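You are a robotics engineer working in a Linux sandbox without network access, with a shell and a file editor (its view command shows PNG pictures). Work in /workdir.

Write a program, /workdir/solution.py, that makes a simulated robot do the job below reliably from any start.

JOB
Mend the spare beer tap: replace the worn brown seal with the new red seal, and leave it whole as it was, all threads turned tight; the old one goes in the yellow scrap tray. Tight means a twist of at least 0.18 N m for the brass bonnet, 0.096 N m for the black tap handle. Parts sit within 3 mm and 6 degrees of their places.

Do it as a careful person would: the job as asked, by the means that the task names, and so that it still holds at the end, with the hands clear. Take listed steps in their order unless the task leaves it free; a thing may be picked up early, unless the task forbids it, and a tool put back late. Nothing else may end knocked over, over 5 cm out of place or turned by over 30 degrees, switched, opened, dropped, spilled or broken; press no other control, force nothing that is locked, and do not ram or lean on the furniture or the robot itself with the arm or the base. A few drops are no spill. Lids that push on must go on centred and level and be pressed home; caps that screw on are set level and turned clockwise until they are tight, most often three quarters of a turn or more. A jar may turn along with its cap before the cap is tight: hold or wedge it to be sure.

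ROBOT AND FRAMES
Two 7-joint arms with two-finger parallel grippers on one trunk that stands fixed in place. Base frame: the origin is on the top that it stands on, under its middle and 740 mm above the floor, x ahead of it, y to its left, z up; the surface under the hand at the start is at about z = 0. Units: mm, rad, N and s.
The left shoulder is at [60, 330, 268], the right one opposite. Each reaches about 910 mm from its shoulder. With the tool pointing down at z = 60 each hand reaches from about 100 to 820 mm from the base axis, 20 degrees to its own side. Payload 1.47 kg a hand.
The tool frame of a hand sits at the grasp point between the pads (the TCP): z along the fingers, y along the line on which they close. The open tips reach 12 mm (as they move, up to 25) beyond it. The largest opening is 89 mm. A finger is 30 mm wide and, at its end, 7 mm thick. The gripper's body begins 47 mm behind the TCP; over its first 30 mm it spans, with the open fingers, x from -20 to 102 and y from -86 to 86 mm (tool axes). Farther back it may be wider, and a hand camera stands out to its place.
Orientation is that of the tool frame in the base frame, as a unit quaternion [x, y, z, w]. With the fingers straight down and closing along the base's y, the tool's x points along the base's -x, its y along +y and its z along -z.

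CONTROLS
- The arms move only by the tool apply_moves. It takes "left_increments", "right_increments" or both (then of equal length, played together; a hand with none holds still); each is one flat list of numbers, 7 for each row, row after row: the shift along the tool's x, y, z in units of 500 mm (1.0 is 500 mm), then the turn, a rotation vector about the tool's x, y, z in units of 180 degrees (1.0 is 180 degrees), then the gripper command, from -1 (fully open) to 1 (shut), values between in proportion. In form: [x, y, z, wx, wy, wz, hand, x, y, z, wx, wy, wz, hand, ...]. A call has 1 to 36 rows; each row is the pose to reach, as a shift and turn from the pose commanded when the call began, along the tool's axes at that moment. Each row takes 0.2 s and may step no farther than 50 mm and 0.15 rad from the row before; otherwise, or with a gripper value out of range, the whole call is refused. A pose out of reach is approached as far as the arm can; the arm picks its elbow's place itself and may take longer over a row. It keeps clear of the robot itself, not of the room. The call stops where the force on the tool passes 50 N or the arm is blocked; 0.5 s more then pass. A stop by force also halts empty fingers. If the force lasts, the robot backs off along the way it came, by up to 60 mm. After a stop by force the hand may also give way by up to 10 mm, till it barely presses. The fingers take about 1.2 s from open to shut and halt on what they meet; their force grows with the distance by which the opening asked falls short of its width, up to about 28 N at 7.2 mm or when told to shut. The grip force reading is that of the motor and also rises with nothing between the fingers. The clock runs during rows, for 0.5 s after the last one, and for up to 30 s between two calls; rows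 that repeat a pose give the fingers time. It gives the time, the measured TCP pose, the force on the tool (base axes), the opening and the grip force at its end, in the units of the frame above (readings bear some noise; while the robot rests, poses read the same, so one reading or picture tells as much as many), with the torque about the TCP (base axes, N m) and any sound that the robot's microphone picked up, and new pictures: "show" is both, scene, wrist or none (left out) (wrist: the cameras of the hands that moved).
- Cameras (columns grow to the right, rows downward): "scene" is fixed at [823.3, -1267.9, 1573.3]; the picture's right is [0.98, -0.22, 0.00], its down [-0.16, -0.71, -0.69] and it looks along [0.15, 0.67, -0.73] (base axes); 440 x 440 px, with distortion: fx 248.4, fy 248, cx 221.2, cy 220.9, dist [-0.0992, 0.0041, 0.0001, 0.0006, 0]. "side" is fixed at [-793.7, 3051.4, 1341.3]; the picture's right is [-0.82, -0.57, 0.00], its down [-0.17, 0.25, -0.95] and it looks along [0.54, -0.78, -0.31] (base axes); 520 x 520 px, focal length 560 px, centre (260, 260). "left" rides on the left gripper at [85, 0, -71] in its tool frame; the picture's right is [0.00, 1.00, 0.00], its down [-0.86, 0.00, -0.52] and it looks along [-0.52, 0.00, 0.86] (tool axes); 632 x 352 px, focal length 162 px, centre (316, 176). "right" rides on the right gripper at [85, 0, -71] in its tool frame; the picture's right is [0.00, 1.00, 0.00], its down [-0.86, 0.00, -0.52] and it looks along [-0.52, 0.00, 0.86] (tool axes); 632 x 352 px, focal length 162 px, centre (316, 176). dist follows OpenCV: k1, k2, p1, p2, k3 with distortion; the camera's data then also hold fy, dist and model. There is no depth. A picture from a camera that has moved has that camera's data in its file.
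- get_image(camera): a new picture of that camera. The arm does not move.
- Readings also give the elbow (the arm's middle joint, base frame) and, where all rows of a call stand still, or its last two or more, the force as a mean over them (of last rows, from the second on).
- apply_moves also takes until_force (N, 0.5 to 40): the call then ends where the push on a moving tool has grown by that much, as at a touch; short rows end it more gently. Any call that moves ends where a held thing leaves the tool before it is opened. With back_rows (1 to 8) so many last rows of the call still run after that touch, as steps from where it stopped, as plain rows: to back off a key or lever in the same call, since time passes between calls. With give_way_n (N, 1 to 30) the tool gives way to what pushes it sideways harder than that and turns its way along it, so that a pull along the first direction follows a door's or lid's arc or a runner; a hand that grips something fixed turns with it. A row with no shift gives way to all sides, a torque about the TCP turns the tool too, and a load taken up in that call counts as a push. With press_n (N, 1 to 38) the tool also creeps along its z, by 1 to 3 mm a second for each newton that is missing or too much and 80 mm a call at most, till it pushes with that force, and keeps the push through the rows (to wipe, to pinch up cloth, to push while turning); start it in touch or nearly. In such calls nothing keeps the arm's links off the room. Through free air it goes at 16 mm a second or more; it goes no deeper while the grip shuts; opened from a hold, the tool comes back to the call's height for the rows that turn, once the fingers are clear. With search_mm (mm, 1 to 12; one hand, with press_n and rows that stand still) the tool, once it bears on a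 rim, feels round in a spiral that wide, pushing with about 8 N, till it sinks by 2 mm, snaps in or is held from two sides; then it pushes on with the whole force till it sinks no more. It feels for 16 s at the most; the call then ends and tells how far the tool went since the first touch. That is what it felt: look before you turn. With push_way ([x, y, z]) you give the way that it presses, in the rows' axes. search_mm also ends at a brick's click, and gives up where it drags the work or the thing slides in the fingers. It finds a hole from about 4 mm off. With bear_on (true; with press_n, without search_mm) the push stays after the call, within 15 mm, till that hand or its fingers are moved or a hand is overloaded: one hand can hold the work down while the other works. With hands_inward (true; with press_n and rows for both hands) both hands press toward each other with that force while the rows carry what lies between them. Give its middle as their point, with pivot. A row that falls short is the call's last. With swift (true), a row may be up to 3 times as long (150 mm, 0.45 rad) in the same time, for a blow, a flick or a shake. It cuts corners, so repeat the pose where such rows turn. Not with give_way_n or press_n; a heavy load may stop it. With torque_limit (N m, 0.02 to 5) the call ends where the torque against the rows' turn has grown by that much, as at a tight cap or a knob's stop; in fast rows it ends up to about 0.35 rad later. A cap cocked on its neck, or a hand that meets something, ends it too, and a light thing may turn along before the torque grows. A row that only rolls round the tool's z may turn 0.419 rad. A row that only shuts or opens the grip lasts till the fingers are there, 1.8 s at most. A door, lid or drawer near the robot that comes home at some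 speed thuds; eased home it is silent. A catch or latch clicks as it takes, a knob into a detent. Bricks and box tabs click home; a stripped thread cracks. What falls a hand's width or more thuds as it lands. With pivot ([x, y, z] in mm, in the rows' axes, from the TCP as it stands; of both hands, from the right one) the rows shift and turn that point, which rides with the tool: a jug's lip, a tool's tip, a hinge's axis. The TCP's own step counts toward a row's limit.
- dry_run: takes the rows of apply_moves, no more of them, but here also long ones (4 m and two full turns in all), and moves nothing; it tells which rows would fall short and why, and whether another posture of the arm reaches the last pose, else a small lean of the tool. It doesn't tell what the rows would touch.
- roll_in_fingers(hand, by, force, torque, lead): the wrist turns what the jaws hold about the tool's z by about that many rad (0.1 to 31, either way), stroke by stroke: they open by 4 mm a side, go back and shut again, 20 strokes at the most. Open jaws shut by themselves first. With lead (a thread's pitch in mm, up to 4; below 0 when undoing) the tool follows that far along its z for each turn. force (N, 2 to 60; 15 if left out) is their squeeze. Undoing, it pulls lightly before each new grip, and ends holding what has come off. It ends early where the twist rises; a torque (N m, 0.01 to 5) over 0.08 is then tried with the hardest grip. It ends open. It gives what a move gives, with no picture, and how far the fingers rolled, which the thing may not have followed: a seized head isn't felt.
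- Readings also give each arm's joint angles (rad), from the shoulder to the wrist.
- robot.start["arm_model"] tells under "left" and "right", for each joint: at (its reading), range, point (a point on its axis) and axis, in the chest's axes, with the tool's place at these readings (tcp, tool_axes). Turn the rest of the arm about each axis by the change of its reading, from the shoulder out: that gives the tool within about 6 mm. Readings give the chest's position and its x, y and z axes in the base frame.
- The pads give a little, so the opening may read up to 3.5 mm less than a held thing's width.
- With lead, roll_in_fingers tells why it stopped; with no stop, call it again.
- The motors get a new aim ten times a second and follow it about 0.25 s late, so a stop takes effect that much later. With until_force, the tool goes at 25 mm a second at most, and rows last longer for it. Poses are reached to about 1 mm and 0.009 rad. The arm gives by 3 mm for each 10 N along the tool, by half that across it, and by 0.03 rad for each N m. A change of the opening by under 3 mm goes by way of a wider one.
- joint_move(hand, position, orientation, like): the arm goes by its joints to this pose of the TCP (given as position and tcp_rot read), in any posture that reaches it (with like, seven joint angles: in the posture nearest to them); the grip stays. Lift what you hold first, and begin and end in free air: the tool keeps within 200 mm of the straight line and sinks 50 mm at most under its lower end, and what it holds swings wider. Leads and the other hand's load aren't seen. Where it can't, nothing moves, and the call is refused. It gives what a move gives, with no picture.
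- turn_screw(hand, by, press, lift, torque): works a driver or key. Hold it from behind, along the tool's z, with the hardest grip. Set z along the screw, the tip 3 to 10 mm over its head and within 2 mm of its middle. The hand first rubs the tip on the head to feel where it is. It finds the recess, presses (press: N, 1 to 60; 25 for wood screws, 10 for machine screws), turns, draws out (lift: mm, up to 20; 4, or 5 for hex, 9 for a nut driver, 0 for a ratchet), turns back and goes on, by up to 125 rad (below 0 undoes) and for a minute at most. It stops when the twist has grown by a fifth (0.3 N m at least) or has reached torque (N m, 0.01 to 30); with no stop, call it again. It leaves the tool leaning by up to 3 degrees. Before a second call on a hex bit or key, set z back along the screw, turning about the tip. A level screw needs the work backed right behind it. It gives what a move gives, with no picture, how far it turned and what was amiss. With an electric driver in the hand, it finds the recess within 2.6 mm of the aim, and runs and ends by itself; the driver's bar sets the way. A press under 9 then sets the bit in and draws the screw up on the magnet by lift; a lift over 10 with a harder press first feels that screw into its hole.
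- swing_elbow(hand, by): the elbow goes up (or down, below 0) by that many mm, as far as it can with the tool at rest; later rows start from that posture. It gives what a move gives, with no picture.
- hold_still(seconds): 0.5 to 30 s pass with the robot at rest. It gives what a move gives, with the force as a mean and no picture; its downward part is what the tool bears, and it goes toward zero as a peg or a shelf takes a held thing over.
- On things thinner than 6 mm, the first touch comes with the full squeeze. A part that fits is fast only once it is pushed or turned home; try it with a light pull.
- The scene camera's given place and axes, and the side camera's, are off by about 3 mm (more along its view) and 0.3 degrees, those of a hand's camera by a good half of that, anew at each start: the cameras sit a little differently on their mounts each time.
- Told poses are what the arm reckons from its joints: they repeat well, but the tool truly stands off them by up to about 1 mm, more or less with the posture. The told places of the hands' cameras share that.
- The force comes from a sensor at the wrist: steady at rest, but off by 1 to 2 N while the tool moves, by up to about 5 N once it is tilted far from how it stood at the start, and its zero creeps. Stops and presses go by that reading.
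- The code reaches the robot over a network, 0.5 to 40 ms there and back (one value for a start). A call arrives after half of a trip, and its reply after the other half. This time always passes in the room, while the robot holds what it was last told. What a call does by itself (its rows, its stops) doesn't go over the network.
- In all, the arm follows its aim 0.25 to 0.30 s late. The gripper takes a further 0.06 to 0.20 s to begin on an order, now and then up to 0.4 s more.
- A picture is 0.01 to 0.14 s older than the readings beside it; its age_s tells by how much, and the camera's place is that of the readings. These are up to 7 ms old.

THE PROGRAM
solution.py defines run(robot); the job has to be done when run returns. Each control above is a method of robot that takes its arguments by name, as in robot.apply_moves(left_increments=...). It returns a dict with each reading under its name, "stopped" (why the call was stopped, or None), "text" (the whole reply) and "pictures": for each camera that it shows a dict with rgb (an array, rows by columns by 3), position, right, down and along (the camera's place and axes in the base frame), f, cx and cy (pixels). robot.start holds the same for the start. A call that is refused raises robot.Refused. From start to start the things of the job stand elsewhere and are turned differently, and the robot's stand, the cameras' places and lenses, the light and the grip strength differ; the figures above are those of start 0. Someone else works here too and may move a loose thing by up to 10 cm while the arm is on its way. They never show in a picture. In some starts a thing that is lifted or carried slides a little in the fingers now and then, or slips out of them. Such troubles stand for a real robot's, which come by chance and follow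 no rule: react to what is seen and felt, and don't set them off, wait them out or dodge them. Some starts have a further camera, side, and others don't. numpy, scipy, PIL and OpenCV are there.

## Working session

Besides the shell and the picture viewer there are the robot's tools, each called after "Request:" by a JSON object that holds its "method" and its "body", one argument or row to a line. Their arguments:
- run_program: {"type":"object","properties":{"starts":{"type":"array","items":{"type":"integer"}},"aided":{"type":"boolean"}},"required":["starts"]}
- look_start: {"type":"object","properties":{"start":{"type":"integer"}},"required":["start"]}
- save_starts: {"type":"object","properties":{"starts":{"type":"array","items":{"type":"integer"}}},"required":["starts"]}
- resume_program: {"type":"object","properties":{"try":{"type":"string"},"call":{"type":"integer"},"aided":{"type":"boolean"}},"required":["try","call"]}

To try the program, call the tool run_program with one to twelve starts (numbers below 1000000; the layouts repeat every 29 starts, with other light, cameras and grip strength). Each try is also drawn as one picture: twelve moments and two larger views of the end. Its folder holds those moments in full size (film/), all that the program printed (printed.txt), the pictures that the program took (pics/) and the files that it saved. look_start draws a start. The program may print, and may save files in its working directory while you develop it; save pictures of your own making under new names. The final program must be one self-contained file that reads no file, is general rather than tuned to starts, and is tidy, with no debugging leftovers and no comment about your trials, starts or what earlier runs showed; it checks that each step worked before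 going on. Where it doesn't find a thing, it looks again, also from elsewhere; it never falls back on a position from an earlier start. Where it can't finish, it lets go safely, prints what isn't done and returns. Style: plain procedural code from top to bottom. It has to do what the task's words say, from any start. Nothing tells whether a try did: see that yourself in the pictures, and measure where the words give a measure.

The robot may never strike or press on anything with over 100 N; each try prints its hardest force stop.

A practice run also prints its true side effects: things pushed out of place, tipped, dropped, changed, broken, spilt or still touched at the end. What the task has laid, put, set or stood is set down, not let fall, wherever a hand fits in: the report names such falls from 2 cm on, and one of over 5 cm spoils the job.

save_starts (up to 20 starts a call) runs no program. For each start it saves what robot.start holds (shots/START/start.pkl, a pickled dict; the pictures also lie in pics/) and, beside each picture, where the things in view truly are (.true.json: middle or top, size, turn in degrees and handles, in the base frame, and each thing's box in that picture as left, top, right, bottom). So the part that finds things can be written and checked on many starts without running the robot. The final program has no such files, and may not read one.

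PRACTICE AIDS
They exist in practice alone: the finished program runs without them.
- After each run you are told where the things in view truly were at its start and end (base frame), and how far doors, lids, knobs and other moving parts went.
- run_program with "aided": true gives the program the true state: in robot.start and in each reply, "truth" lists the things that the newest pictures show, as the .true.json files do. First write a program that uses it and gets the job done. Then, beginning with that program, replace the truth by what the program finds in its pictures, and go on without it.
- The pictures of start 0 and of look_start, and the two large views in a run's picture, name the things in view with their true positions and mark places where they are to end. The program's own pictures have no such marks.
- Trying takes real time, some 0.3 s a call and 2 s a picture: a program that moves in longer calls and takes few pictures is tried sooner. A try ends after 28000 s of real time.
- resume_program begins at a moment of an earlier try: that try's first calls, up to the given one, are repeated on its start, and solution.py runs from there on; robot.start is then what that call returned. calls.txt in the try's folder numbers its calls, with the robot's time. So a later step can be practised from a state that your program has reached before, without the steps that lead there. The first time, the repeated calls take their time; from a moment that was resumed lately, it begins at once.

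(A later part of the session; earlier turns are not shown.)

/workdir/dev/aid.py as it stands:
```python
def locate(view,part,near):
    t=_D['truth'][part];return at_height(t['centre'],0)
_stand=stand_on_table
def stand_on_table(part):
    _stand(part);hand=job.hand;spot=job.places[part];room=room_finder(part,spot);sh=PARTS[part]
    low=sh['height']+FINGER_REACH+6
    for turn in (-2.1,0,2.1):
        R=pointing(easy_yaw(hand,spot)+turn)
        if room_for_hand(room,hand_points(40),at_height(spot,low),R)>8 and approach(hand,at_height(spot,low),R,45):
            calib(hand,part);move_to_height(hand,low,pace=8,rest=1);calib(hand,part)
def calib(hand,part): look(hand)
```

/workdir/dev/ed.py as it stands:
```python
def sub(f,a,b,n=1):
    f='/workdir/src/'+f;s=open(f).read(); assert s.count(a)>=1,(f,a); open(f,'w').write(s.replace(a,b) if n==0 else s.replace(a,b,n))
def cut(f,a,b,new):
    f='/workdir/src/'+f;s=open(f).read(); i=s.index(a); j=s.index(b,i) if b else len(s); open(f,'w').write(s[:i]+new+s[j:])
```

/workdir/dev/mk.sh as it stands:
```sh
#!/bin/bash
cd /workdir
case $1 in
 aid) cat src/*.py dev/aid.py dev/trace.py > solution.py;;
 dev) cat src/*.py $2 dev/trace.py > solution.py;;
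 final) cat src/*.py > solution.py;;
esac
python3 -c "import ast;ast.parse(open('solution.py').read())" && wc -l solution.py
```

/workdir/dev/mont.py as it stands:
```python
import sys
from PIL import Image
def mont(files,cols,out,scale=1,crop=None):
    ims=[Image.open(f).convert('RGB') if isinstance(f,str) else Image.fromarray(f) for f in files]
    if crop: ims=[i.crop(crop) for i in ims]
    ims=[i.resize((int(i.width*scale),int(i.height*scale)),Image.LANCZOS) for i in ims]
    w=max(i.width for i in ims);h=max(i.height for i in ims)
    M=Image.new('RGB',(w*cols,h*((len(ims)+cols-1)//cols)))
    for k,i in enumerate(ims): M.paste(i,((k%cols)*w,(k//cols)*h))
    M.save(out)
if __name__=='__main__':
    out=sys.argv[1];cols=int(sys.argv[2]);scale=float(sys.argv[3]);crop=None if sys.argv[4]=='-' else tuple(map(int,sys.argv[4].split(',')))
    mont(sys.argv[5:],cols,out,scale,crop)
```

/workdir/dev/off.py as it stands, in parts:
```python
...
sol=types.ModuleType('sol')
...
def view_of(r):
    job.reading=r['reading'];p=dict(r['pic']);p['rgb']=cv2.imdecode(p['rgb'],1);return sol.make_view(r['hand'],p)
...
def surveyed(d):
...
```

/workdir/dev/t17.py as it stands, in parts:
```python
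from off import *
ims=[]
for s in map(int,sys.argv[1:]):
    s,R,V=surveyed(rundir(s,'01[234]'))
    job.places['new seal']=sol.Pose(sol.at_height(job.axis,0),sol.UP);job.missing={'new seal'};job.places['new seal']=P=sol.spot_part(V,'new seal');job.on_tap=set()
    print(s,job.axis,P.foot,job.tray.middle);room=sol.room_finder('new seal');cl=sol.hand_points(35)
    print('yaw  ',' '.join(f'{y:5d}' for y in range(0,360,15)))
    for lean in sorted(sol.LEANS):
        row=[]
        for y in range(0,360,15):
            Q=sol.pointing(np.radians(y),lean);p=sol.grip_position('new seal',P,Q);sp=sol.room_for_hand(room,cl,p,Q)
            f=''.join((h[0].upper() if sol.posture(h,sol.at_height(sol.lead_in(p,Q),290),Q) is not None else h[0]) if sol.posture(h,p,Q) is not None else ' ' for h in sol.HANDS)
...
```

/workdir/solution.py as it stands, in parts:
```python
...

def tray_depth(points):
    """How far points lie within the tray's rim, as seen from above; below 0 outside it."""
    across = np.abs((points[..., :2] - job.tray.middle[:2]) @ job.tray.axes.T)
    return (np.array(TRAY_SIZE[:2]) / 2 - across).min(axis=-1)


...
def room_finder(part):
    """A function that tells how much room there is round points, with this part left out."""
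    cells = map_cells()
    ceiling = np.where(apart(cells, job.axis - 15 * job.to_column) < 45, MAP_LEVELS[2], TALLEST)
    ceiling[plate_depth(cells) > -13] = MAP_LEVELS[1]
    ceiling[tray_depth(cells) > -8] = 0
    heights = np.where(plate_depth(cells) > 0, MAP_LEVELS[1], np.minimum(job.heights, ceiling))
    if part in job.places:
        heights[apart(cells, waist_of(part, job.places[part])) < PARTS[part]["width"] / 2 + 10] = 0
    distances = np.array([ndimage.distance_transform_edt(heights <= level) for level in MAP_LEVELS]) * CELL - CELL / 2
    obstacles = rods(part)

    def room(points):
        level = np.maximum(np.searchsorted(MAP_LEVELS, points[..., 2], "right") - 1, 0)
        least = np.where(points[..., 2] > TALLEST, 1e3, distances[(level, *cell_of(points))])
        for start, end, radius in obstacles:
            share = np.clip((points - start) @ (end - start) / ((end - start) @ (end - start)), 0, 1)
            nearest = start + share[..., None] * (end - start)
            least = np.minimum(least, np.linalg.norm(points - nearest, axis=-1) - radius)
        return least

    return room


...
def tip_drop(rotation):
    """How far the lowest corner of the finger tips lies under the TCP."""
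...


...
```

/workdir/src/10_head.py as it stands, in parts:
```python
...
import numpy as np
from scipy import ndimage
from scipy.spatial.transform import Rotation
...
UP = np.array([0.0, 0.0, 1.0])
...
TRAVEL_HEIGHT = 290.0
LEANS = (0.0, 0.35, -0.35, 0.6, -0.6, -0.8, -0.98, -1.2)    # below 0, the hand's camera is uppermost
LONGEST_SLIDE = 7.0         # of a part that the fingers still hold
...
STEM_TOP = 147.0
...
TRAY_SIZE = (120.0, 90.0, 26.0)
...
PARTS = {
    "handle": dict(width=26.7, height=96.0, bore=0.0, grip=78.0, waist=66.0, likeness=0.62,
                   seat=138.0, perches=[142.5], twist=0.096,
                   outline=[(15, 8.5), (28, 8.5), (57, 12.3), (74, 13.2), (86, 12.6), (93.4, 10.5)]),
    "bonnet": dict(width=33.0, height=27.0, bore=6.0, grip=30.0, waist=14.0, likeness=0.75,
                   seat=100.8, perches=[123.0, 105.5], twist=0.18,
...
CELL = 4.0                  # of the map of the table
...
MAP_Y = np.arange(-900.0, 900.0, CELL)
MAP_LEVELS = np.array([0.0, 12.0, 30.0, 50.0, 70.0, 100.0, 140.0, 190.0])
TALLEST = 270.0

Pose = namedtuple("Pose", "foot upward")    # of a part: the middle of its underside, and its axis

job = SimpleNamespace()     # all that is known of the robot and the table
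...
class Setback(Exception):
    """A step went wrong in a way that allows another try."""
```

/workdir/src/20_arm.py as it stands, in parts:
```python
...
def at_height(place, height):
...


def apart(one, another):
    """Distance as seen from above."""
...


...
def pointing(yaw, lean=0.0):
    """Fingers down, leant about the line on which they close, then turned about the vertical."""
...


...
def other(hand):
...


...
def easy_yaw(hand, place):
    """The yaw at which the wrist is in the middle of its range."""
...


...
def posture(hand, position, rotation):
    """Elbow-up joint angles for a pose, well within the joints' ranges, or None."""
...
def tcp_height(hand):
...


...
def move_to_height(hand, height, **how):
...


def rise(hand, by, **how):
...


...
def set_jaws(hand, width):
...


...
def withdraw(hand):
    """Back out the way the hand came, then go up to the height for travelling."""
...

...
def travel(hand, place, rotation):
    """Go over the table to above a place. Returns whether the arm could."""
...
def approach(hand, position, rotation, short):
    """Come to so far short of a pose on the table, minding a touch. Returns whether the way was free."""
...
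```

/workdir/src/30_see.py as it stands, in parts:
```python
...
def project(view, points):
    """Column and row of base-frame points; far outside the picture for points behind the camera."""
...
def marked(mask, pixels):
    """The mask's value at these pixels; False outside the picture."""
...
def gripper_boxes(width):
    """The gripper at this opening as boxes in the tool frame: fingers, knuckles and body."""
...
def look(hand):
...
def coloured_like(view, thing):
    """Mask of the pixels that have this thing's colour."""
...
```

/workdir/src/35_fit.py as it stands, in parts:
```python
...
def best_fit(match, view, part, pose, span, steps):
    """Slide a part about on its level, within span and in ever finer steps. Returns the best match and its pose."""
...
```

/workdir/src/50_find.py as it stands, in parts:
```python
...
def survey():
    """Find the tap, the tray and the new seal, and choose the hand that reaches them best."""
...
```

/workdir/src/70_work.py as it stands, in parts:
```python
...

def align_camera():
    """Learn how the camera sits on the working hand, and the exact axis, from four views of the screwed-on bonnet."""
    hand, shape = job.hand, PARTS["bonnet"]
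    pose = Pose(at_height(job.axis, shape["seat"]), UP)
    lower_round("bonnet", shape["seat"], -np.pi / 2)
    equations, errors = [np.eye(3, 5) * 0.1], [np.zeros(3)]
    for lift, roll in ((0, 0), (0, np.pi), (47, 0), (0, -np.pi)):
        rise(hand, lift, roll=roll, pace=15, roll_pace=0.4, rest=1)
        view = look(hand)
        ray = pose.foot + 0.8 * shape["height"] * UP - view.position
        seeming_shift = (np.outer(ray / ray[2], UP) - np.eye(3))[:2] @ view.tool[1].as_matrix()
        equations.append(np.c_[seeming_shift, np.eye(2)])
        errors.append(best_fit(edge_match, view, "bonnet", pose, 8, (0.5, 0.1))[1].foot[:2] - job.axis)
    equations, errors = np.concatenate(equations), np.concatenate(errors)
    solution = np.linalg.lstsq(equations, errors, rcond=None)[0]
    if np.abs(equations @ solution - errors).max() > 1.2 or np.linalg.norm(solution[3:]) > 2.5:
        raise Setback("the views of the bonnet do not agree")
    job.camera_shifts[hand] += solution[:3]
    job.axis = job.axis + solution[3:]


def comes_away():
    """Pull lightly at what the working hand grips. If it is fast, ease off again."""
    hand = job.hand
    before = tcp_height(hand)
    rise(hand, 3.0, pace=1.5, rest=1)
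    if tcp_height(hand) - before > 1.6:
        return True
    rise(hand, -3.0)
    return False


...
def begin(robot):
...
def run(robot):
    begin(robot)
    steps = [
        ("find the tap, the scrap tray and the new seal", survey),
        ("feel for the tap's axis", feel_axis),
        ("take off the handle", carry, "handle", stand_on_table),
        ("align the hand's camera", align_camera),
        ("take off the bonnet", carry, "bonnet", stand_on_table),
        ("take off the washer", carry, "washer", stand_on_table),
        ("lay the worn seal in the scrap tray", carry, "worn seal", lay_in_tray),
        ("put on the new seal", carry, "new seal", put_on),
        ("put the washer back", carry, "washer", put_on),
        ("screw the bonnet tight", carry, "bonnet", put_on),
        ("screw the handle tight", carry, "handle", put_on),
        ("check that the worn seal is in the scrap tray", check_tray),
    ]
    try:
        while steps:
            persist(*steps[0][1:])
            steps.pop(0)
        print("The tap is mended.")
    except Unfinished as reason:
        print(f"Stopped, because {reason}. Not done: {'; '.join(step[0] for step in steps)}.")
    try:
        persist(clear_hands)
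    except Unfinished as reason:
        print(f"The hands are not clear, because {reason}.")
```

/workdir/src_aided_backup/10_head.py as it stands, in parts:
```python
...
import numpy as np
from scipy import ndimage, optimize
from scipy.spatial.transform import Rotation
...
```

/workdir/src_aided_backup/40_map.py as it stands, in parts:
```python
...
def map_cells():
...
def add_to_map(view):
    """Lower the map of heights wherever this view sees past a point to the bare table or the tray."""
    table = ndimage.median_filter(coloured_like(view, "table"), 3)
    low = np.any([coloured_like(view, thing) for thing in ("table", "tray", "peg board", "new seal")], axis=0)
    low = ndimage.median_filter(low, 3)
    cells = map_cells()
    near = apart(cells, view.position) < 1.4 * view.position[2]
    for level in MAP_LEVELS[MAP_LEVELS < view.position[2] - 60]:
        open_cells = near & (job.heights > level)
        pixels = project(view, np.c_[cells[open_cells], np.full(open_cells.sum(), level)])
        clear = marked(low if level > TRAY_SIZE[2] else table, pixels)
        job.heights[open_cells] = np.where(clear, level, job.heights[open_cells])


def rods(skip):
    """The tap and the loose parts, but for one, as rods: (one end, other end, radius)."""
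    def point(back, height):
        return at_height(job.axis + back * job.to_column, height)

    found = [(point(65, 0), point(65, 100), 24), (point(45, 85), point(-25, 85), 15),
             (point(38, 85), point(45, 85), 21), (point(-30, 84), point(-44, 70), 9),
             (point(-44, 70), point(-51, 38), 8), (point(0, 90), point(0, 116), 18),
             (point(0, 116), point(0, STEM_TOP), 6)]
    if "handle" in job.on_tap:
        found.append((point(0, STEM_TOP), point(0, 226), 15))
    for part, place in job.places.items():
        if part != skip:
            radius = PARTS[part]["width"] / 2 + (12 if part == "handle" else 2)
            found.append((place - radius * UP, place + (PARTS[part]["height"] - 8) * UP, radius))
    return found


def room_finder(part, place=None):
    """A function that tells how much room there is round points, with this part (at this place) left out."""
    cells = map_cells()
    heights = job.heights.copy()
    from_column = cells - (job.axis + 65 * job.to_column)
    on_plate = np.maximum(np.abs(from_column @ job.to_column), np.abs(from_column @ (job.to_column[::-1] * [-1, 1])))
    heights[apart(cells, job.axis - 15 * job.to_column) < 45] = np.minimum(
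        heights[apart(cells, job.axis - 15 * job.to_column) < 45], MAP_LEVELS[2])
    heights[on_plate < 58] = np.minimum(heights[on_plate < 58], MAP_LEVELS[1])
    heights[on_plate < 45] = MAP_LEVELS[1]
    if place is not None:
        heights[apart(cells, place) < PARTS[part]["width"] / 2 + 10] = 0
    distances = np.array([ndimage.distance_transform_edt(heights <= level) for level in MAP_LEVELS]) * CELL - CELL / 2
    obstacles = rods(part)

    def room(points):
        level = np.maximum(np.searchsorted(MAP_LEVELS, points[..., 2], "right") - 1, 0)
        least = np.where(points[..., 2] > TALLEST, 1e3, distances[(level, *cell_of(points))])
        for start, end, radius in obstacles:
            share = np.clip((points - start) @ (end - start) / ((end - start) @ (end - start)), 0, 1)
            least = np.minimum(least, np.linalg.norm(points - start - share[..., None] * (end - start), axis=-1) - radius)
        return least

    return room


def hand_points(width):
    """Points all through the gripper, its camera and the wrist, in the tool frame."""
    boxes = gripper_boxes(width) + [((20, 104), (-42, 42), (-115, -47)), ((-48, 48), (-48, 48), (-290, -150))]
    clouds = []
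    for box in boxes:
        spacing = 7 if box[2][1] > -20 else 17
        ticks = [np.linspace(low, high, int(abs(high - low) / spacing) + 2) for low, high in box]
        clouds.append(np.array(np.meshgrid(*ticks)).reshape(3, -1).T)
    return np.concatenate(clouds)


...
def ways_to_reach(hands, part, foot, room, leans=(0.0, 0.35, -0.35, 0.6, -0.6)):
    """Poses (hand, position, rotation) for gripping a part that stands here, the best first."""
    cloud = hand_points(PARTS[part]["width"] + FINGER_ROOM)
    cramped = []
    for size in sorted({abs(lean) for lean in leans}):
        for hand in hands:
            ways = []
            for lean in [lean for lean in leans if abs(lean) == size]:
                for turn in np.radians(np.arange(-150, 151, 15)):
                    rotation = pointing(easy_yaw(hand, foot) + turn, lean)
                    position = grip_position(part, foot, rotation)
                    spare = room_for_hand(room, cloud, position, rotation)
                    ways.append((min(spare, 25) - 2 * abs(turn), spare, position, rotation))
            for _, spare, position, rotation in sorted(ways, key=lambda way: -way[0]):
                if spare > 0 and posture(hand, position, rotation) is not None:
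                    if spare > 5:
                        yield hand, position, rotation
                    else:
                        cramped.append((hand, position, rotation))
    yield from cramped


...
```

View /workdir/view/a.png

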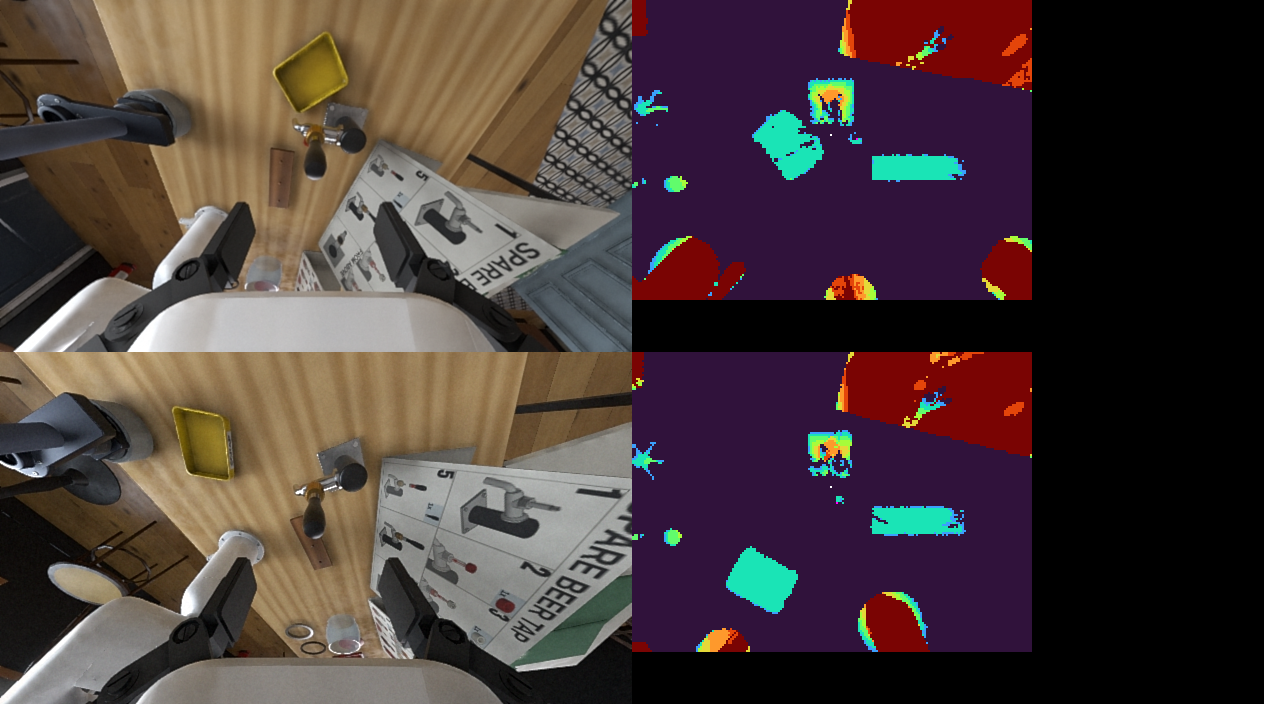

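```bash
cd /workdir && cat > dev/x1.py <<'E'
def run(robot):
    begin(robot);survey();hand=job.hand='right'
    spot=np.array([420.,-50,0])
    set_jaws(hand,22)
    for lean in (0.6,0.7,0.78,0.86):
        R=pointing(easy_yaw(hand,spot)+1.0,lean);p=at_height(spot,tip_drop(R))
        ok=approach(hand,p+30*UP,R,0)
        t=move_to_height(hand,p[2]-5,pace=1.2,until_force=3)
        print(lean,ok,t,tcp_height(hand)-p[2],job.reading[hand+'_wrist_force'],job.reading[hand+'_moment'])
        rise(hand,10)
    set_jaws(hand,88)
    for dx in(-45,):
        R=pointing(np.pi/2,0.7);p=at_height(job.axis+[dx,-85],65)
        print(approach(hand,p,R,0));look(hand)
    withdraw(hand)
E
dev/mk.sh dev dev/x1.py
```

```text
1341 solution.py
```

Request:
{"method": "run_program", "body": {
  "starts": [17],
  "aided": true
}}

```text
start 17: the program ran to its end; ended at 111 s after 55 calls; force stops 0; side effects: none; picture: runs/015_start17/film.png
truly, at the start (base frame, mm): new red seal middle [297.0, -228.0, 4.0], turned -177.0 degrees; brass bonnet middle [330.0, -210.0, 114.0], turned -90.0 degrees; black tap handle middle [330.0, -210.0, 186.0], turned -90.0 degrees; scrap tray top [146.0, -78.0, 4.0], turned 61.0 degrees
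truly, at the end (base frame, mm): new red seal middle [297.0, -228.0, 4.0], turned -177.0 degrees; brass bonnet middle [330.0, -210.0, 114.0], turned -90.0 degrees; black tap handle middle [330.0, -210.0, 186.0], turned -90.0 degrees; scrap tray top [146.0, -78.0, 4.0], turned 61.0 degrees; peg board middle [260.0, -385.0, 10.0], turned -90.0 degrees; beer tap leaflet middle [524.0, -446.0, 133.0], turned -103.0 degrees; yellow scrap tray middle [146.0, -78.0, 13.0], turned 61.0 degrees; pulp egg flat middle [320.0, 630.0, 9.0], turned -90.0 degrees
0.6 True True 0.29697252633251736 [0.0, 0.0, 0.4] [-0.01, 0.01, -0.03]
0.7 True True 0.3156800093224277 [-0.2, -0.2, 0.4] [0.0, 0.02, -0.03]
0.78 True True 0.3779702616869187 [0.0, -0.5, 0.6] [0.04, 0.0, -0.04]
0.86 True True 2.4214248524695563 [-0.3, -0.9, 0.4] [0.11, -0.02, 0.02]
True
```

```bash
cd /workdir/dev && cat > t18.py <<'E'
from off import *
s,R,V=surveyed('/workdir/runs/015_start17');v=view_of(R[-1]);job.on_tap=set();z=3
im=cv2.resize(v.rgb,None,fx=z,fy=z,interpolation=cv2.INTER_CUBIC)
from scipy.spatial.transform import Rotation
U=Rotation.random(300,random_state=0).apply([0,0,1])
for a,b,r in sol.rods(None)[:7]:
    P=sol.project(v,np.r_[a+U*r,b+U*r]);cv2.polylines(im,[cv2.convexHull(((P+.5)*z).astype(np.int32))],True,(0,255,0))
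print(v.position)
mont([im[:900,350:1550]],1,'/workdir/view/a.png')
E
python3 t18.py; head -30 ../runs/015_start17/trace.txt | cut -c1-200
```

```text
[ 285.8 -406.3   63.1]
1 3.8 l None:travel/stand_aside/swing_to [159.8, 750.4, 399.9] e 0.0 -103.3 F [0.1, -0.1, 0.0] Mz 0.0 op 88.9 0.0  
2 9.8 r None:look_round/travel/swing_to [334.8, -205.1, 309.7] e 0.2 72.5 F [0.0, 0.1, -0.2] Mz 0.0 op 88.9 0.0  
3 PIC r None:find_tap/look_round/look 
4 12.2 r None:look_round/travel/swing_to [335.0, -205.2, 309.7] e 0.2 158.5 F [-0.1, 0.2, 0.0] Mz -0.01 op 88.9 0.1  
5 PIC r None:find_tap/look_round/look 
6 14.7 r None:look_round/travel/swing_to [335.1, -205.1, 309.5] e 0.0 -109.7 F [0.0, 0.2, 0.0] Mz 0.0 op 88.9 0.0  
7 PIC r None:find_tap/look_round/look 
8 17.2 r None:look_round/travel/swing_to [335.1, -205.1, 309.7] e 0.0 -23.7 F [0.1, -0.2, -0.2] Mz 0.0 op 88.9 0.0  
9 PIC r None:find_tap/look_round/look 
   SPOT new seal (array([ 296.97, -225.59,    4.  ]), array([0., 0., 1.])) true ([297.0, -228.0, 4.0], 0)
10 19.4 r None:set_jaws [335.1, -205.1, 309.6] e 0.0 -23.8 F [0.1, -0.3, 0.2] Mz 0.0 op 22.1 0.0  
11 21.9 r None:approach/travel/swing_to [415.5, 0.8, 289.8] e -34.5 -85.0 F [-0.3, 0.1, -0.1] Mz 0.01 op 22.1 0.0  
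12 DRY None:approach/in_reach every row is in reach
13 23.4 r None:approach [415.8, 0.7, 150.0] e -34.6 -85.2 F [0.1, -0.2, 0.2] Mz -0.03 op 22.1 0.1  
14 24.8 r None:approach [415.7, 0.7, 132.9] e -34.5 -85.0 F [0.0, 0.0, 0.3] Mz -0.02 op 22.1 0.1  
15 29.1 r None:approach [419.7, -50.1, 59.2] e -34.5 -85.0 F [0.1, 0.2, 0.2] Mz -0.03 op 22.1 0.0  
16 35.2 r None: [420.2, -50.1, 29.4] e -34.5 -85.0 F [0.0, 0.0, 0.4] Mz -0.03 op 22.1 0.0 TOUCH 
##### 0.6 True True 0.29697252633251736 [0.0, 0.0, 0.4] [-0.01, 0.01, -0.03]
17 35.9 r None: [420.0, -50.1, 39.3] e -34.5 -85.0 F [0.3, 0.2, -0.1] Mz -0.04 op 22.1 0.1  
18 37.7 r None:travel/swing_to/withdraw [414.9, 0.9, 133.5] e -34.5 -85.0 F [0.0, -0.2, 0.2] Mz -0.02 op 22.1 0.1  
19 39.4 r None:travel/swing_to/withdraw [415.3, 0.3, 290.0] e -34.4 -84.9 F [0.3, 0.1, -0.1] Mz -0.05 op 22.1 0.0  
20 40.3 r None:approach/travel/swing_to [414.4, 7.8, 289.8] e -40.2 -84.9 F [0.1, 0.1, 0.1] Mz -0.04 op 22.1 0.1  
21 DRY None:approach/in_reach every row is in reach
22 41.8 r None:approach [415.2, 7.8, 149.5] e -40.2 -85.1 F [0.1, -0.3, 0.2] Mz -0.02 op 22.1 0.0  
23 43.4 r None:approach [414.8, 8.1, 127.5] e -40.2 -84.9 F [0.2, -0.1, 0.4] Mz -0.04 op 22.1 0.0  
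24 47.7 r None:approach [420.1, -50.6, 58.9] e -40.2 -84.9 F [-0.1, -0.1, 0.0] Mz -0.01 op 22.1 0.0  
25 53.9 r None: [420.6, -49.9, 29.1] e -40.2 -84.9 F [-0.2, -0.2, 0.4] Mz -0.03 op 22.1 0.1 TOUCH 
##### 0.7 True True 0.3156800093224277 [-0.2, -0.2, 0.4] [0.0, 0.02, -0.03]
26 54.6 r None: [419.9, -50.6, 39.1] e -40.2 -84.9 F [-0.1, 0.0, 0.0] Mz -0.02 op 22.1 0.1  
27 56.4 r None:travel/swing_to/withdraw [414.7, 8.0, 127.9] e -40.2 -84.9 F [0.4, -0.2, -0.4] Mz -0.05 op 22.1 0.0  
```

View /workdir/view/a.png

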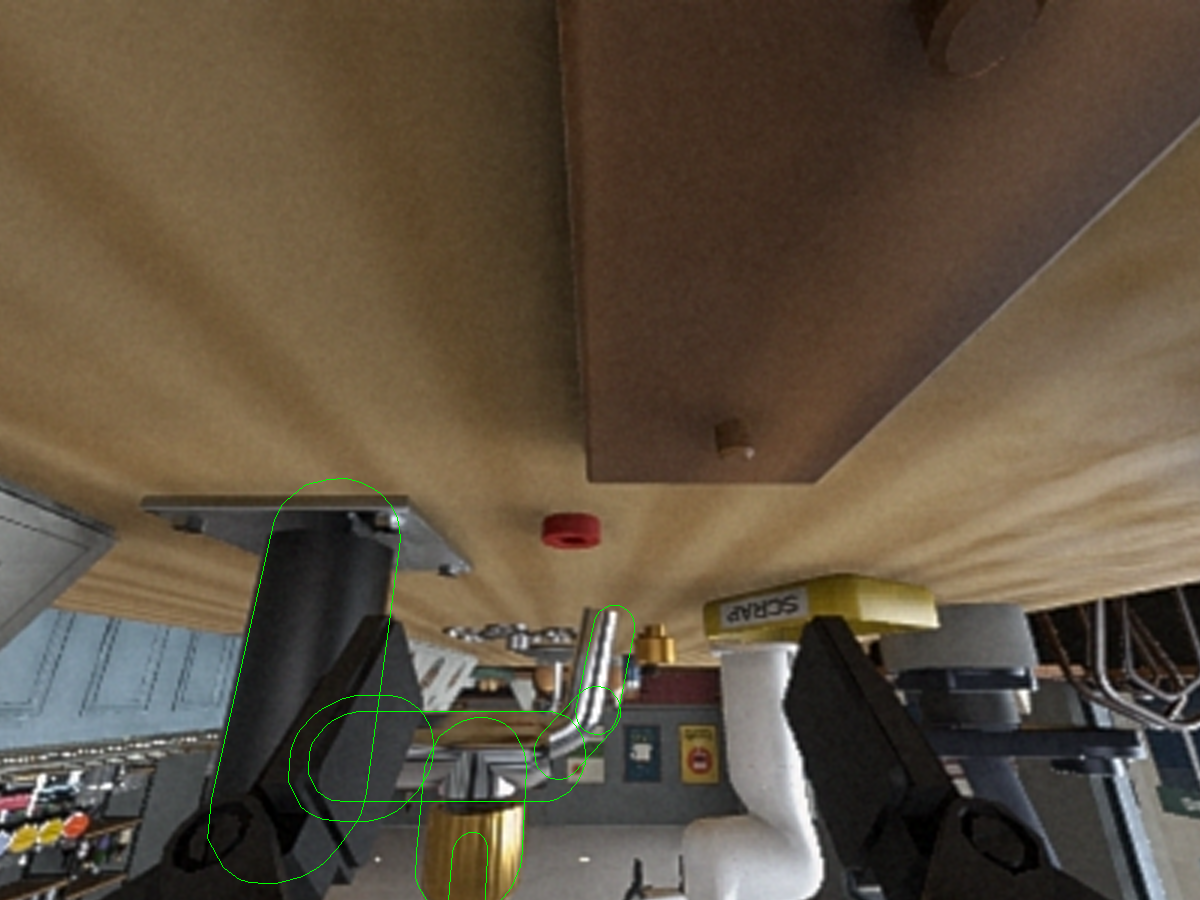

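```bash
cd /workdir/dev && python3 - <<'E'
from ed import *
f='40_map.py'
cut(f,"    found = [(point(65, 0)",'    if "handle" in job.on_tap','''    found = [(point(65, 0), point(65, 100), 24), (point(38, 90), point(45, 90), 21),     # column and flange
             (point(45, 90), point(-20, 90), 13), (point(0, 97), point(0, 112), 18),    # body
             (point(-25, 88), point(-42, 70), 8), (point(-42, 70), point(-47, 36), 7),  # spout
             (point(0, 112), point(0, STEM_TOP), 6)]
''')
sub(f,'''    boxes = gripper_boxes(width) + [((20, 104), (-42, 42), (-115, -47)), ((-48, 48), (-48, 48), (-290, -150))]''',
'''    boxes = gripper_boxes(width) + [((20, 70), (-42, 42), (-115, -47)), ((70, 104), (-42, 42), (-115, -66)),
                                    ((-48, 48), (-48, 48), (-290, -150))]''')
cut(f,'    """Lower the map of heights',"def tray_depth",'''    """Lower the map of heights wherever this view sees past a point to the table or to something known to be low."""
    cells = map_cells()
    near = apart(cells, view.position) < 1.4 * view.position[2]
    for level in MAP_LEVELS[MAP_LEVELS < view.position[2] - 60]:
        lower = np.any([coloured_like(view, thing) for thing, top in LOW_THINGS.items() if top <= level], axis=0)
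        open_cells = near & (job.heights > level)
        pixels = project(view, np.c_[cells[open_cells], np.full(open_cells.sum(), level)])
        job.heights[open_cells] = np.where(marked(ndimage.median_filter(lower, 3), pixels), level, job.heights[open_cells])


''')
sub('10_head.py',"[0.0, 12.0, 30.0, 50.0,","[0.0, 12.0, 21.0, 30.0, 50.0,")
sub('10_head.py',"TALLEST = 270.0\n",'TALLEST = 270.0\nLOW_THINGS = {"table": 0.0, "new seal": 8.0, "peg board": 20.0, "tray": TRAY_SIZE[2]}\n')
sub('10_head.py',"LEANS = (0.0, 0.35, -0.35, 0.6, -0.6, -0.8, -0.98, -1.2) ","LEANS = (0.0, 0.35, -0.35, 0.6, -0.6, 0.75, -0.82, -0.97) ")
sub(f,"< 45, MAP_LEVELS[2], TALLEST)","< 45, MAP_LEVELS[1], TALLEST)")
E
python3 t17.py 10 17
```

```text
10 [330.  40.] [319.53 -12.5    0.  ] [308.94 122.54   4.  ]
yaw       0    15    30    45    60    75    90   105   120   135   150   165   180   195   210   225   240   255   270   285   300   315   330   345
-0.97   .     .     .     .     .     .     .     .     .     .     .     .    -2    -2 L  13 L  -2 L  -2 L   6 L  -2    -2    -2R   -2R    .     .  
-0.82   .     .     .     .     .     .     .     .     .     .     .     .     .     .     7 L  18 L  15 L   9 L   4R   -2R   -2R   -2R    .     .  
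-0.60   .     .     .     .     .     .     .     .     .     .     .     .     .     .     .    -1 L   4 L   4RL   2R   -3R   -4R    .     .     .  
-0.35   .     .     .     .     .     .     .     .     .     .     .     .     .     .     .     .     .     .     .     .     .     .     .     .  
 0.00   .     .     .     .     .    -2RL   .     .     .     .     .     .     .     .     .     .     .     .     .     .     .     .     .     .  
 0.35   .     .     .    -3 L   2 L  -2 L   2RL   4RL  -3RL   .     .     .     .     .     .     .     .     .     .     .     .     .     .     .  
 0.60  -4RL   .     .    11 L  15rL   9RL   4RL   4RL  -2RL  -3RL   .     .     .     .     .     .     .     .     .     .     .     .     .     .  
 0.75   .     .    -2RL  -2rL  -2RL  -2RL  -2RL  -2Rl  -2Rl  -2Rl   .     .     .     .     .     .     .     .     .     .     .     .     .     .  
17 [ 330. -210.] [ 296.97 -225.59    0.  ] [144.36 -76.49   4.  ]
yaw       0    15    30    45    60    75    90   105   120   135   150   165   180   195   210   225   240   255   270   285   300   315   330   345
-0.97   .     .     .     .     .     .     .     .    -3    -2 L  -2 L  -1 L   .     .     .    -4     .    -2     1    -2     .     .     .     .  
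-0.82   .     .     .     .     .     .     .     .     .     .    -1 L  -2 L   .     .     .     .     .    -4     .     .     .     .     .     .  
-0.60   .     .     .     .     .     .     .     .     .     .     .     .     .     .     .     .     .     .     .     .     .     .     .     .  
-0.35   .     .     .     .     .     .     .     .     .     .     .     .     .     .     .     .     .     .     .     .     .     .     .     .  
 0.00   .     .     .     .     .     .     .     .     .     .     .     .     .     .     .     .     .     .     .     .     .     .     .     .  
 0.35   .     .     .     .     .     .     .     .     .     .     .     .     .     .     .     .     .     .     .     .     .     .     .     .  
 0.60   .     .     .     .     .     .    -1R    .     .     .     .     .     .     .     .     .     .     .     .     .    -2R   -2RL  -2RL  -4 L
 0.75   .     .     .     .     .     .    -2R   -2R    .     .     .     .     .     .     .     .     .     .     .     1R    2R    3RL   1RL  -2 L
```

```bash
cd /workdir/dev && python3 - <<'E'
from ed import *
f='40_map.py'
sub(f,'''    distances = np.array([ndimage.distance_transform_edt(heights <= level) for level in MAP_LEVELS]) * CELL - CELL / 2
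''','''    distances = np.array([ndimage.distance_transform_edt(heights <= level) - ndimage.distance_transform_edt(heights > level)
                          for level in MAP_LEVELS])
    distances = CELL * (distances - np.sign(distances) / 2)
''')
sub(f,'''                if spare > 0 and posture(hand, position, rotation) is not None:
                    if spare > 5:
                        yield hand, position, rotation
                    else:
                        cramped.append((hand, position, rotation))
    yield from cramped
''','''                if spare > -4 and posture(hand, position, rotation) is not None:
                    if spare > 5:
                        yield hand, position, rotation
                    else:
                        cramped.append((-spare, hand, position, rotation))
    for way in sorted(cramped, key=first):
        yield way[1:]
''')
f='70_work.py'
cut(f,"def align_camera():","def comes_away",'''def align_camera(hand):
    """Learn how the camera sits on a hand, and the exact axis, from six views of the screwed-on bonnet."""
    pose = Pose(at_height(job.axis, PARTS["bonnet"]["seat"]), UP)
    if not travel(hand, pose.foot, pointing(easy_yaw(hand, job.axis) + 2.1)):
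        return
    set_jaws(hand, 60)
    equations, errors = [0.1 * np.eye(3, 5)], [np.zeros(3)]
    for height, roll in ((215, 0), (215, 2.1), (215, 2.1), (155, 0), (155, -2.1), (155, -2.1)):
        move_to_height(hand, height, roll=roll, pace=15, roll_pace=0.4, rest=1)
        view = look(hand)
        ray = pose.foot + 22 * UP - view.position
        seeming_shift = (np.outer(ray / ray[2], UP) - np.eye(3))[:2] @ view.tool[1].as_matrix()
        equations.append(np.c_[seeming_shift, np.eye(2)])
        errors.append(best_fit(edge_match, view, "bonnet", pose, 8, (0.5, 0.1))[1].foot[:2] - job.axis)
    equations, errors = np.concatenate(equations), np.concatenate(errors)
    fit = optimize.least_squares(lambda guess: equations @ guess - errors, np.zeros(5), loss="soft_l1", f_scale=0.3)
    print(hand, fit.x, fit.fun)
    if np.median(np.abs(fit.fun)) > 0.6:
        raise Setback("the views of the bonnet do not agree")
    job.camera_shifts[hand] += fit.x[:3]
    if hand == job.hand:
        job.axis = job.axis + fit.x[3:]


def align_cameras():
    align_camera(other(job.hand))
    align_camera(job.hand)


''')
sub(f,'''("align the hand's camera", align_camera)''','''("align the hands' cameras", align_cameras)''')
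sub('10_head.py',"from scipy import ndimage","from scipy import ndimage, optimize")
E
cd ..; dev/mk.sh dev
```

```text
1336 solution.py
```

Request:
{"method": "run_program", "body": {
  "starts": [17,10,21,14,25,8],
  "aided": true
}}

```text
start 17: the program ran to its end; ended at 1325 s after 868 calls; force stops 5, the hardest at 50 N; side effects: tap grip is still touched; picture: runs/016_start17/film.png
truly, at the start (base frame, mm): new red seal middle [297.0, -228.0, 4.0], turned -177.0 degrees; brass bonnet middle [330.0, -210.0, 114.0], turned -90.0 degrees; black tap handle middle [330.0, -210.0, 186.0], turned -90.0 degrees; scrap tray top [146.0, -78.0, 4.0], turned 61.0 degrees
truly, at the end (base frame, mm): brass bonnet middle [330.0, -210.0, 114.0], turned -39.0 degrees; black tap handle middle [520.0, 72.0, 48.0], turned -130.0 degrees; worn brown seal middle [145.0, -76.0, 8.0], turned -118.0 degrees; scrap tray top [146.0, -78.0, 4.0], turned 61.0 degrees; egg carrier middle [380.0, 160.0, 9.0], turned -90.0 degrees; egg stand leaflet middle [619.0, 370.0, 133.0], turned -90.0 degrees; brass salt holder middle [230.0, 95.0, 18.0], turned -90.0 degrees; long black stem middle [230.0, 170.0, 23.0], turned -90.0 degrees; short brass stem middle [230.0, 235.0, 17.0], turned -90.0 degrees; egg stand foot middle [350.0, 370.0, 65.0], turned -90.0 degrees; clear globe middle [230.0, -810.0, 46.0], turned -90.0 degrees; silver top ring middle [40.0, -810.0, 6.0], turned -90.0 degrees; yellow scrap tray middle [146.0, -78.0, 13.0], turned 61.0 degrees
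right [ 0.55 -1.19  0.64  0.85  0.28] [ 0.06 -0.12  0.06  0.06 -0.27  0.02  0.12  0.06 -0.11 -0.02  0.09 -0.06
 -0.15 -0.07  0.41]
left [-0.11 -1.27 -0.44 -0.18 -0.32] [-0.01 -0.13 -0.04 -0.03 -0.13  0.44 -0.2   0.17  0.07 -0.07 -0.02 -0.4
  0.08 -0.06  0.19]
Trying again: the bonnet slipped out of the fingers.
Trying again: the new seal needs a better grip for the tap.
Trying again: stopped in row 3 (left hand): the force on the tool passed its limit at 50 N (the readings are from after the stop); the commanded pose is now the measured one.
Trying again: stopped in row 3 (left hand): the force on the tool passed its limit at 50 N (the readings are from after the stop); the commanded pose is now the measured one.
Trying again: stopped in row 2 (left hand): the force on the tool passed its limit at 50 N (the readings are from after the stop); the commanded pose is now the measured one.
Trying again: the new seal slipped out of the fingers.
Trying again: stopped in row 3 (left hand): the force on the tool passed its limit at 50 N (the readings are from after the stop); the commanded pose is now the measured one.
Trying again: the new seal needs a better grip for the tap.
Trying again: the handle does not go down the stem.
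Stopped, because there is no free spot for the handle. Not done: screw the handle tight; check that the worn seal is in the scrap tray.
The hands are not clear, because there is no free spot for the handle.

start 10: the program ran to its end; ended at 1354 s after 1010 calls; force stops 0; side effects: none; picture: runs/016_start10/film.png
truly, at the start (base frame, mm): new red seal middle [320.0, -10.0, 4.0], turned 10.0 degrees; brass bonnet middle [330.0, 40.0, 114.0], turned -90.0 degrees; black tap handle middle [330.0, 40.0, 186.0], turned -90.0 degrees; scrap tray top [307.0, 124.0, 4.0], turned -141.0 degrees; beer tap leaflet middle [543.0, -197.0, 133.0], turned -101.0 degrees; peg board middle [260.0, -135.0, 10.0], turned -90.0 degrees
truly, at the end (base frame, mm): new red seal middle [371.0, 280.0, 4.0], turned 149.0 degrees; white lever washer middle [191.0, -40.0, 4.0], turned -128.0 degrees; brass bonnet middle [350.0, -99.0, 14.0], turned -75.0 degrees; black tap handle middle [491.0, 161.0, 48.0], turned -180.0 degrees; worn brown seal middle [309.0, 122.0, 8.0], turned 7.0 degrees; scrap tray top [307.0, 124.0, 4.0], turned -141.0 degrees; blue salt shaker middle [230.0, 755.0, 32.0], turned -90.0 degrees; red vendor lid middle [230.0, -735.0, 16.0], turned -90.0 degrees; clear globe middle [230.0, -560.0, 46.0], turned -90.0 degrees; black gasket middle [40.0, -735.0, 4.0], turned -90.0 degrees; peanut vendor leaflet middle [459.0, -650.0, 133.0], turned -90.0 degrees; pulp egg flat middle [320.0, 880.0, 9.0], turned -90.0 degrees
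left [ 3.96  0.8  -0.96  0.01  0.61] [ 0.4   0.08 -0.1  -0.05  0.14 -0.25 -0.11 -0.04 -0.02  0.07  0.03  0.24
  0.07  0.03 -0.1 ]
right [ 1.6   0.92 -3.91 -0.01  0.33] [ 0.16  0.09 -0.39 -0.25  0.06 -0.17 -0.26 -0.19 -0.42  0.09  0.3   0.2
  0.69  0.44 -0.11]
Trying again: the washer slipped out of the fingers.
Trying again: the washer does not lie as it was last seen.
Trying again: the new seal needs a better grip for the tap.
Trying again: the new seal needs a better grip for the tap.
Trying again: the new seal needs a better grip for the tap.
Trying again: the new seal is not to be seen where it was.
Trying again: the new seal needs a better grip for the tap.
Trying again: the new seal needs a better grip for the tap.
Trying again: the new seal needs a better grip for the tap.
Trying again: the new seal needs a better grip for the tap.
Trying again: the new seal needs a better grip for the tap.
Trying again: the new seal needs a better grip for the tap.
Trying again: the new seal needs a better grip for the tap.
Trying again: the new seal needs a better grip for the tap.
Trying again: the new seal needs a better grip for the tap.
Trying again: the new seal needs a better grip for the tap.
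Trying again: the new seal needs a better grip for the tap.
Trying again: the new seal needs a better grip for the tap.
Stopped, because there were too many setbacks. Not done: put on the new seal; put the washer back; screw the bonnet tight; screw the handle tight; check that the worn seal is in the scrap tray.

start 21: the program ran to its end; ended at 2053 s after 1439 calls; force stops 0; side effects: none; picture: runs/016_start21/film.png
truly, at the start (base frame, mm): new red seal middle [324.0, 143.0, 4.0], turned -115.0 degrees; brass bonnet middle [330.0, -110.0, 114.0], turned -90.0 degrees; black tap handle middle [330.0, -110.0, 186.0], turned -90.0 degrees; scrap tray top [364.0, 36.0, 4.0], turned -23.0 degrees
truly, at the end (base frame, mm): brass bonnet middle [190.0, -30.0, 14.0], turned 0.0 degrees; black tap handle middle [551.0, -10.0, 48.0], turned -144.0 degrees; worn brown seal middle [370.0, 42.0, 8.0], turned 141.0 degrees; scrap tray top [365.0, 36.0, 4.0], turned -23.0 degrees; clear globe middle [230.0, -710.0, 46.0], turned -90.0 degrees; silver top ring middle [40.0, -710.0, 6.0], turned -90.0 degrees; red vendor lid middle [230.0, -885.0, 16.0], turned -90.0 degrees; pulp egg flat middle [320.0, 730.0, 9.0], turned -90.0 degrees; boiled egg middle [388.0, 696.0, 35.0], turned -90.0 degrees; peanut vendor leaflet middle [459.0, -800.0, 133.0], turned -90.0 degrees; black gasket middle [40.0, -885.0, 4.0], turned -90.0 degrees
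right [ 0.55  0.64 -1.26  0.03 -0.08] [ 0.06  0.06 -0.13  0.   -0.13  0.21 -0.02 -0.12  0.01 -0.27  0.13  0.11
  0.32  0.04 -0.3 ]
left [ 0.18 -2.26 -0.27 -0.14  0.49] [ 0.02 -0.23 -0.03 -0.07  0.19 -0.18 -0.16  0.16 -0.15 -0.03  0.05  0.05
  0.09  0.07 -0.03]
Trying again: the bonnet slipped out of the fingers.
Trying again: the bonnet sticks on the stem.
Trying again: the bonnet slipped out of the fingers.
Trying again: no hand could get at the bonnet.
Trying again: no hand could get at the bonnet.
Trying again: the bonnet does not go down the stem.
Trying again: the bonnet does not lie as it was last seen.
Trying again: the bonnet does not go down the stem.
Trying again: the bonnet does not go down the stem.
Trying again: the bonnet does not go down the stem.
Trying again: the bonnet slipped out of the fingers.
Trying again: the bonnet does not go down the stem.
Trying again: the bonnet does not go down the stem.
Trying again: the bonnet does not go down the stem.
Trying again: the bonnet does not go down the stem.
Trying again: the bonnet does not go down the stem.
Trying again: the bonnet does not go down the stem.
Trying again: the bonnet does not go down the stem.
Trying again: the bonnet does not go down the stem.
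Trying again: the bonnet does not go down the stem.
Trying again: the bonnet does not go down the stem.
Stopped, because there were too many setbacks. Not done: screw the bonnet tight; screw the handle tight; check that the worn seal is in the scrap tray.

start 14: the program ran to its end; ended at 682 s after 373 calls; force stops 0; side effects: none; picture: runs/016_start14/film.png
truly, at the start (base frame, mm): new red seal middle [207.0, 203.0, 4.0], turned 130.0 degrees; brass bonnet middle [330.0, 90.0, 114.0], turned -90.0 degrees; black tap handle middle [330.0, 90.0, 186.0], turned -90.0 degrees; scrap tray top [162.0, 108.0, 4.0], turned -1.0 degrees; beer tap leaflet middle [522.0, -96.0, 133.0], turned -100.0 degrees; brass salt holder middle [230.0, 395.0, 18.0], turned -90.0 degrees; long black stem middle [230.0, 470.0, 23.0], turned -90.0 degrees
truly, at the end (base frame, mm): new red seal middle [330.0, 90.0, 112.0], turned 56.0 degrees; brass bonnet middle [330.0, 90.0, 114.0], turned -39.0 degrees; black tap handle middle [330.0, 90.0, 186.0], turned -31.0 degrees; scrap tray top [162.0, 108.0, 4.0], turned -1.0 degrees; blue salt shaker middle [230.0, 805.0, 32.0], turned -90.0 degrees; red vendor lid middle [230.0, -685.0, 16.0], turned -90.0 degrees; black gasket middle [40.0, -685.0, 4.0], turned -90.0 degrees; clear globe middle [230.0, -510.0, 46.0], turned -90.0 degrees; egg stand foot middle [350.0, 670.0, 65.0], turned -90.0 degrees
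left [ 0.32 -1.6  -0.64  0.68 -0.3 ] [ 0.03 -0.16 -0.06 -0.15  0.1  -0.18 -0.31  0.07  0.02  0.08  0.06  0.17
  0.06 -0.01 -0.01]
right [ 0.57  0.3  -2.36  0.19  0.03] [ 0.06  0.03 -0.24  0.11 -0.03  0.1   0.35 -0.25 -0.02 -0.   -0.36 -0.3
  0.07  0.29 -0.01]
The tap is mended.

start 25: the program ran to its end; ended at 399 s after 215 calls; force stops 0; side effects: none; picture: runs/016_start25/film.png
truly, at the start (base frame, mm): new red seal middle [326.0, 2.0, 4.0], turned -50.0 degrees; brass bonnet middle [280.0, 90.0, 114.0], turned -90.0 degrees; black tap handle middle [280.0, 90.0, 186.0], turned -90.0 degrees; scrap tray top [250.0, 269.0, 4.0], turned -96.0 degrees; beer tap leaflet middle [485.0, -71.0, 133.0], turned -90.0 degrees
truly, at the end (base frame, mm): new red seal middle [326.0, 2.0, 4.0], turned -50.0 degrees; white lever washer middle [280.0, 90.0, 120.0], turned -91.0 degrees; brass bonnet middle [445.0, 211.0, 17.0], turned -89.0 degrees; black tap handle middle [280.0, -170.0, 48.0], turned -168.0 degrees; worn brown seal middle [280.0, 90.0, 112.0], turned -91.0 degrees; scrap tray top [250.0, 269.0, 4.0], turned -96.0 degrees; blue salt shaker middle [180.0, 805.0, 32.0], turned -90.0 degrees; red vendor lid middle [180.0, -685.0, 16.0], turned -90.0 degrees; egg stand foot middle [300.0, 670.0, 65.0], turned -90.0 degrees; peanut vendor leaflet middle [409.0, -600.0, 133.0], turned -90.0 degrees; clear globe middle [180.0, -510.0, 46.0], turned -90.0 degrees; boiled egg middle [338.0, 896.0, 35.0], turned -90.0 degrees; black gasket middle [-10.0, -685.0, 4.0], turned -90.0 degrees; pulp egg flat middle [270.0, 930.0, 9.0], turned -90.0 degrees
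left [ 0.62  0.5  -0.16 -0.12 -0.31] [ 0.06  0.05 -0.02 -0.36 -0.07 -0.12 -0.07 -0.19 -0.08  0.26  0.21  0.21
 -0.01  0.15  0.06]
right [-1.55  1.48 -0.94 -0.   -0.02] [-0.15  0.15 -0.09  0.03 -0.09 -0.17  0.07 -0.07 -0.07 -0.01 -0.22 -0.03
  0.12  0.34  0.19]
Trying again: the bonnet slipped out of the fingers.
Trying again: no hand could get at the bonnet.
Trying again: no hand could get at the bonnet.
Trying again: no hand could get at the bonnet.
Stopped, because the tap is out of reach. Not done: take off the bonnet; take off the washer; lay the worn seal in the scrap tray; put on the new seal; put the washer back; screw the bonnet tight; screw the handle tight; check that the worn seal is in the scrap tray.

start 8: the program ran to its end; ended at 1361 s after 885 calls; force stops 0; side effects: none; picture: runs/016_start8/film.png
truly, at the start (base frame, mm): new red seal middle [180.0, 133.0, 4.0], turned -93.0 degrees; brass bonnet middle [280.0, 90.0, 114.0], turned -90.0 degrees; black tap handle middle [280.0, 90.0, 186.0], turned -90.0 degrees; scrap tray top [376.0, 277.0, 4.0], turned 138.0 degrees; beer tap leaflet middle [546.0, -81.0, 133.0], turned -89.0 degrees; peg board middle [210.0, -85.0, 10.0], turned -90.0 degrees; egg carrier middle [330.0, 460.0, 9.0], turned -90.0 degrees; egg stand leaflet middle [569.0, 670.0, 133.0], turned -90.0 degrees; long black stem middle [180.0, 470.0, 23.0], turned -90.0 degrees
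truly, at the end (base frame, mm): 
right [ 0.88  3.13 -2.65  0.23 -0.24] [ 0.09  0.31 -0.27  0.07 -0.09  0.2   0.07 -0.23 -0.13 -0.19  0.09 -0.02
  0.39  0.14 -0.22]
Trying again: the new seal needs a better grip for the tap.
Trying again: the bonnet slipped out of the fingers.
Trying again: the bonnet does not go down the stem.
Trying again: the bonnet does not go down the stem.
Trying again: the bonnet does not stand where it was put.
Trying again: the bonnet does not lie as it was last seen.
Trying again: no hand could get at the bonnet.
Trying again: the bonnet does not go down the stem.
Trying again: the bonnet does not go down the stem.
Trying again: the bonnet does not stand where it was put.
Trying again: the bonnet does not go down the stem.
Trying again: the bonnet does not stand where it was put.
Trying again: the bonnet does not lie as it was last seen.
Trying again: the bonnet needs a better grip for the tap.
Trying again: the bonnet slipped out of the fingers.
Trying again: the bonnet slipped out of the fingers.
Trying again: the bonnet does not go down the stem.
Stopped, because there were too many setbacks. Not done: screw the bonnet tight; screw the handle tight; check that the worn seal is in the scrap tray.
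```

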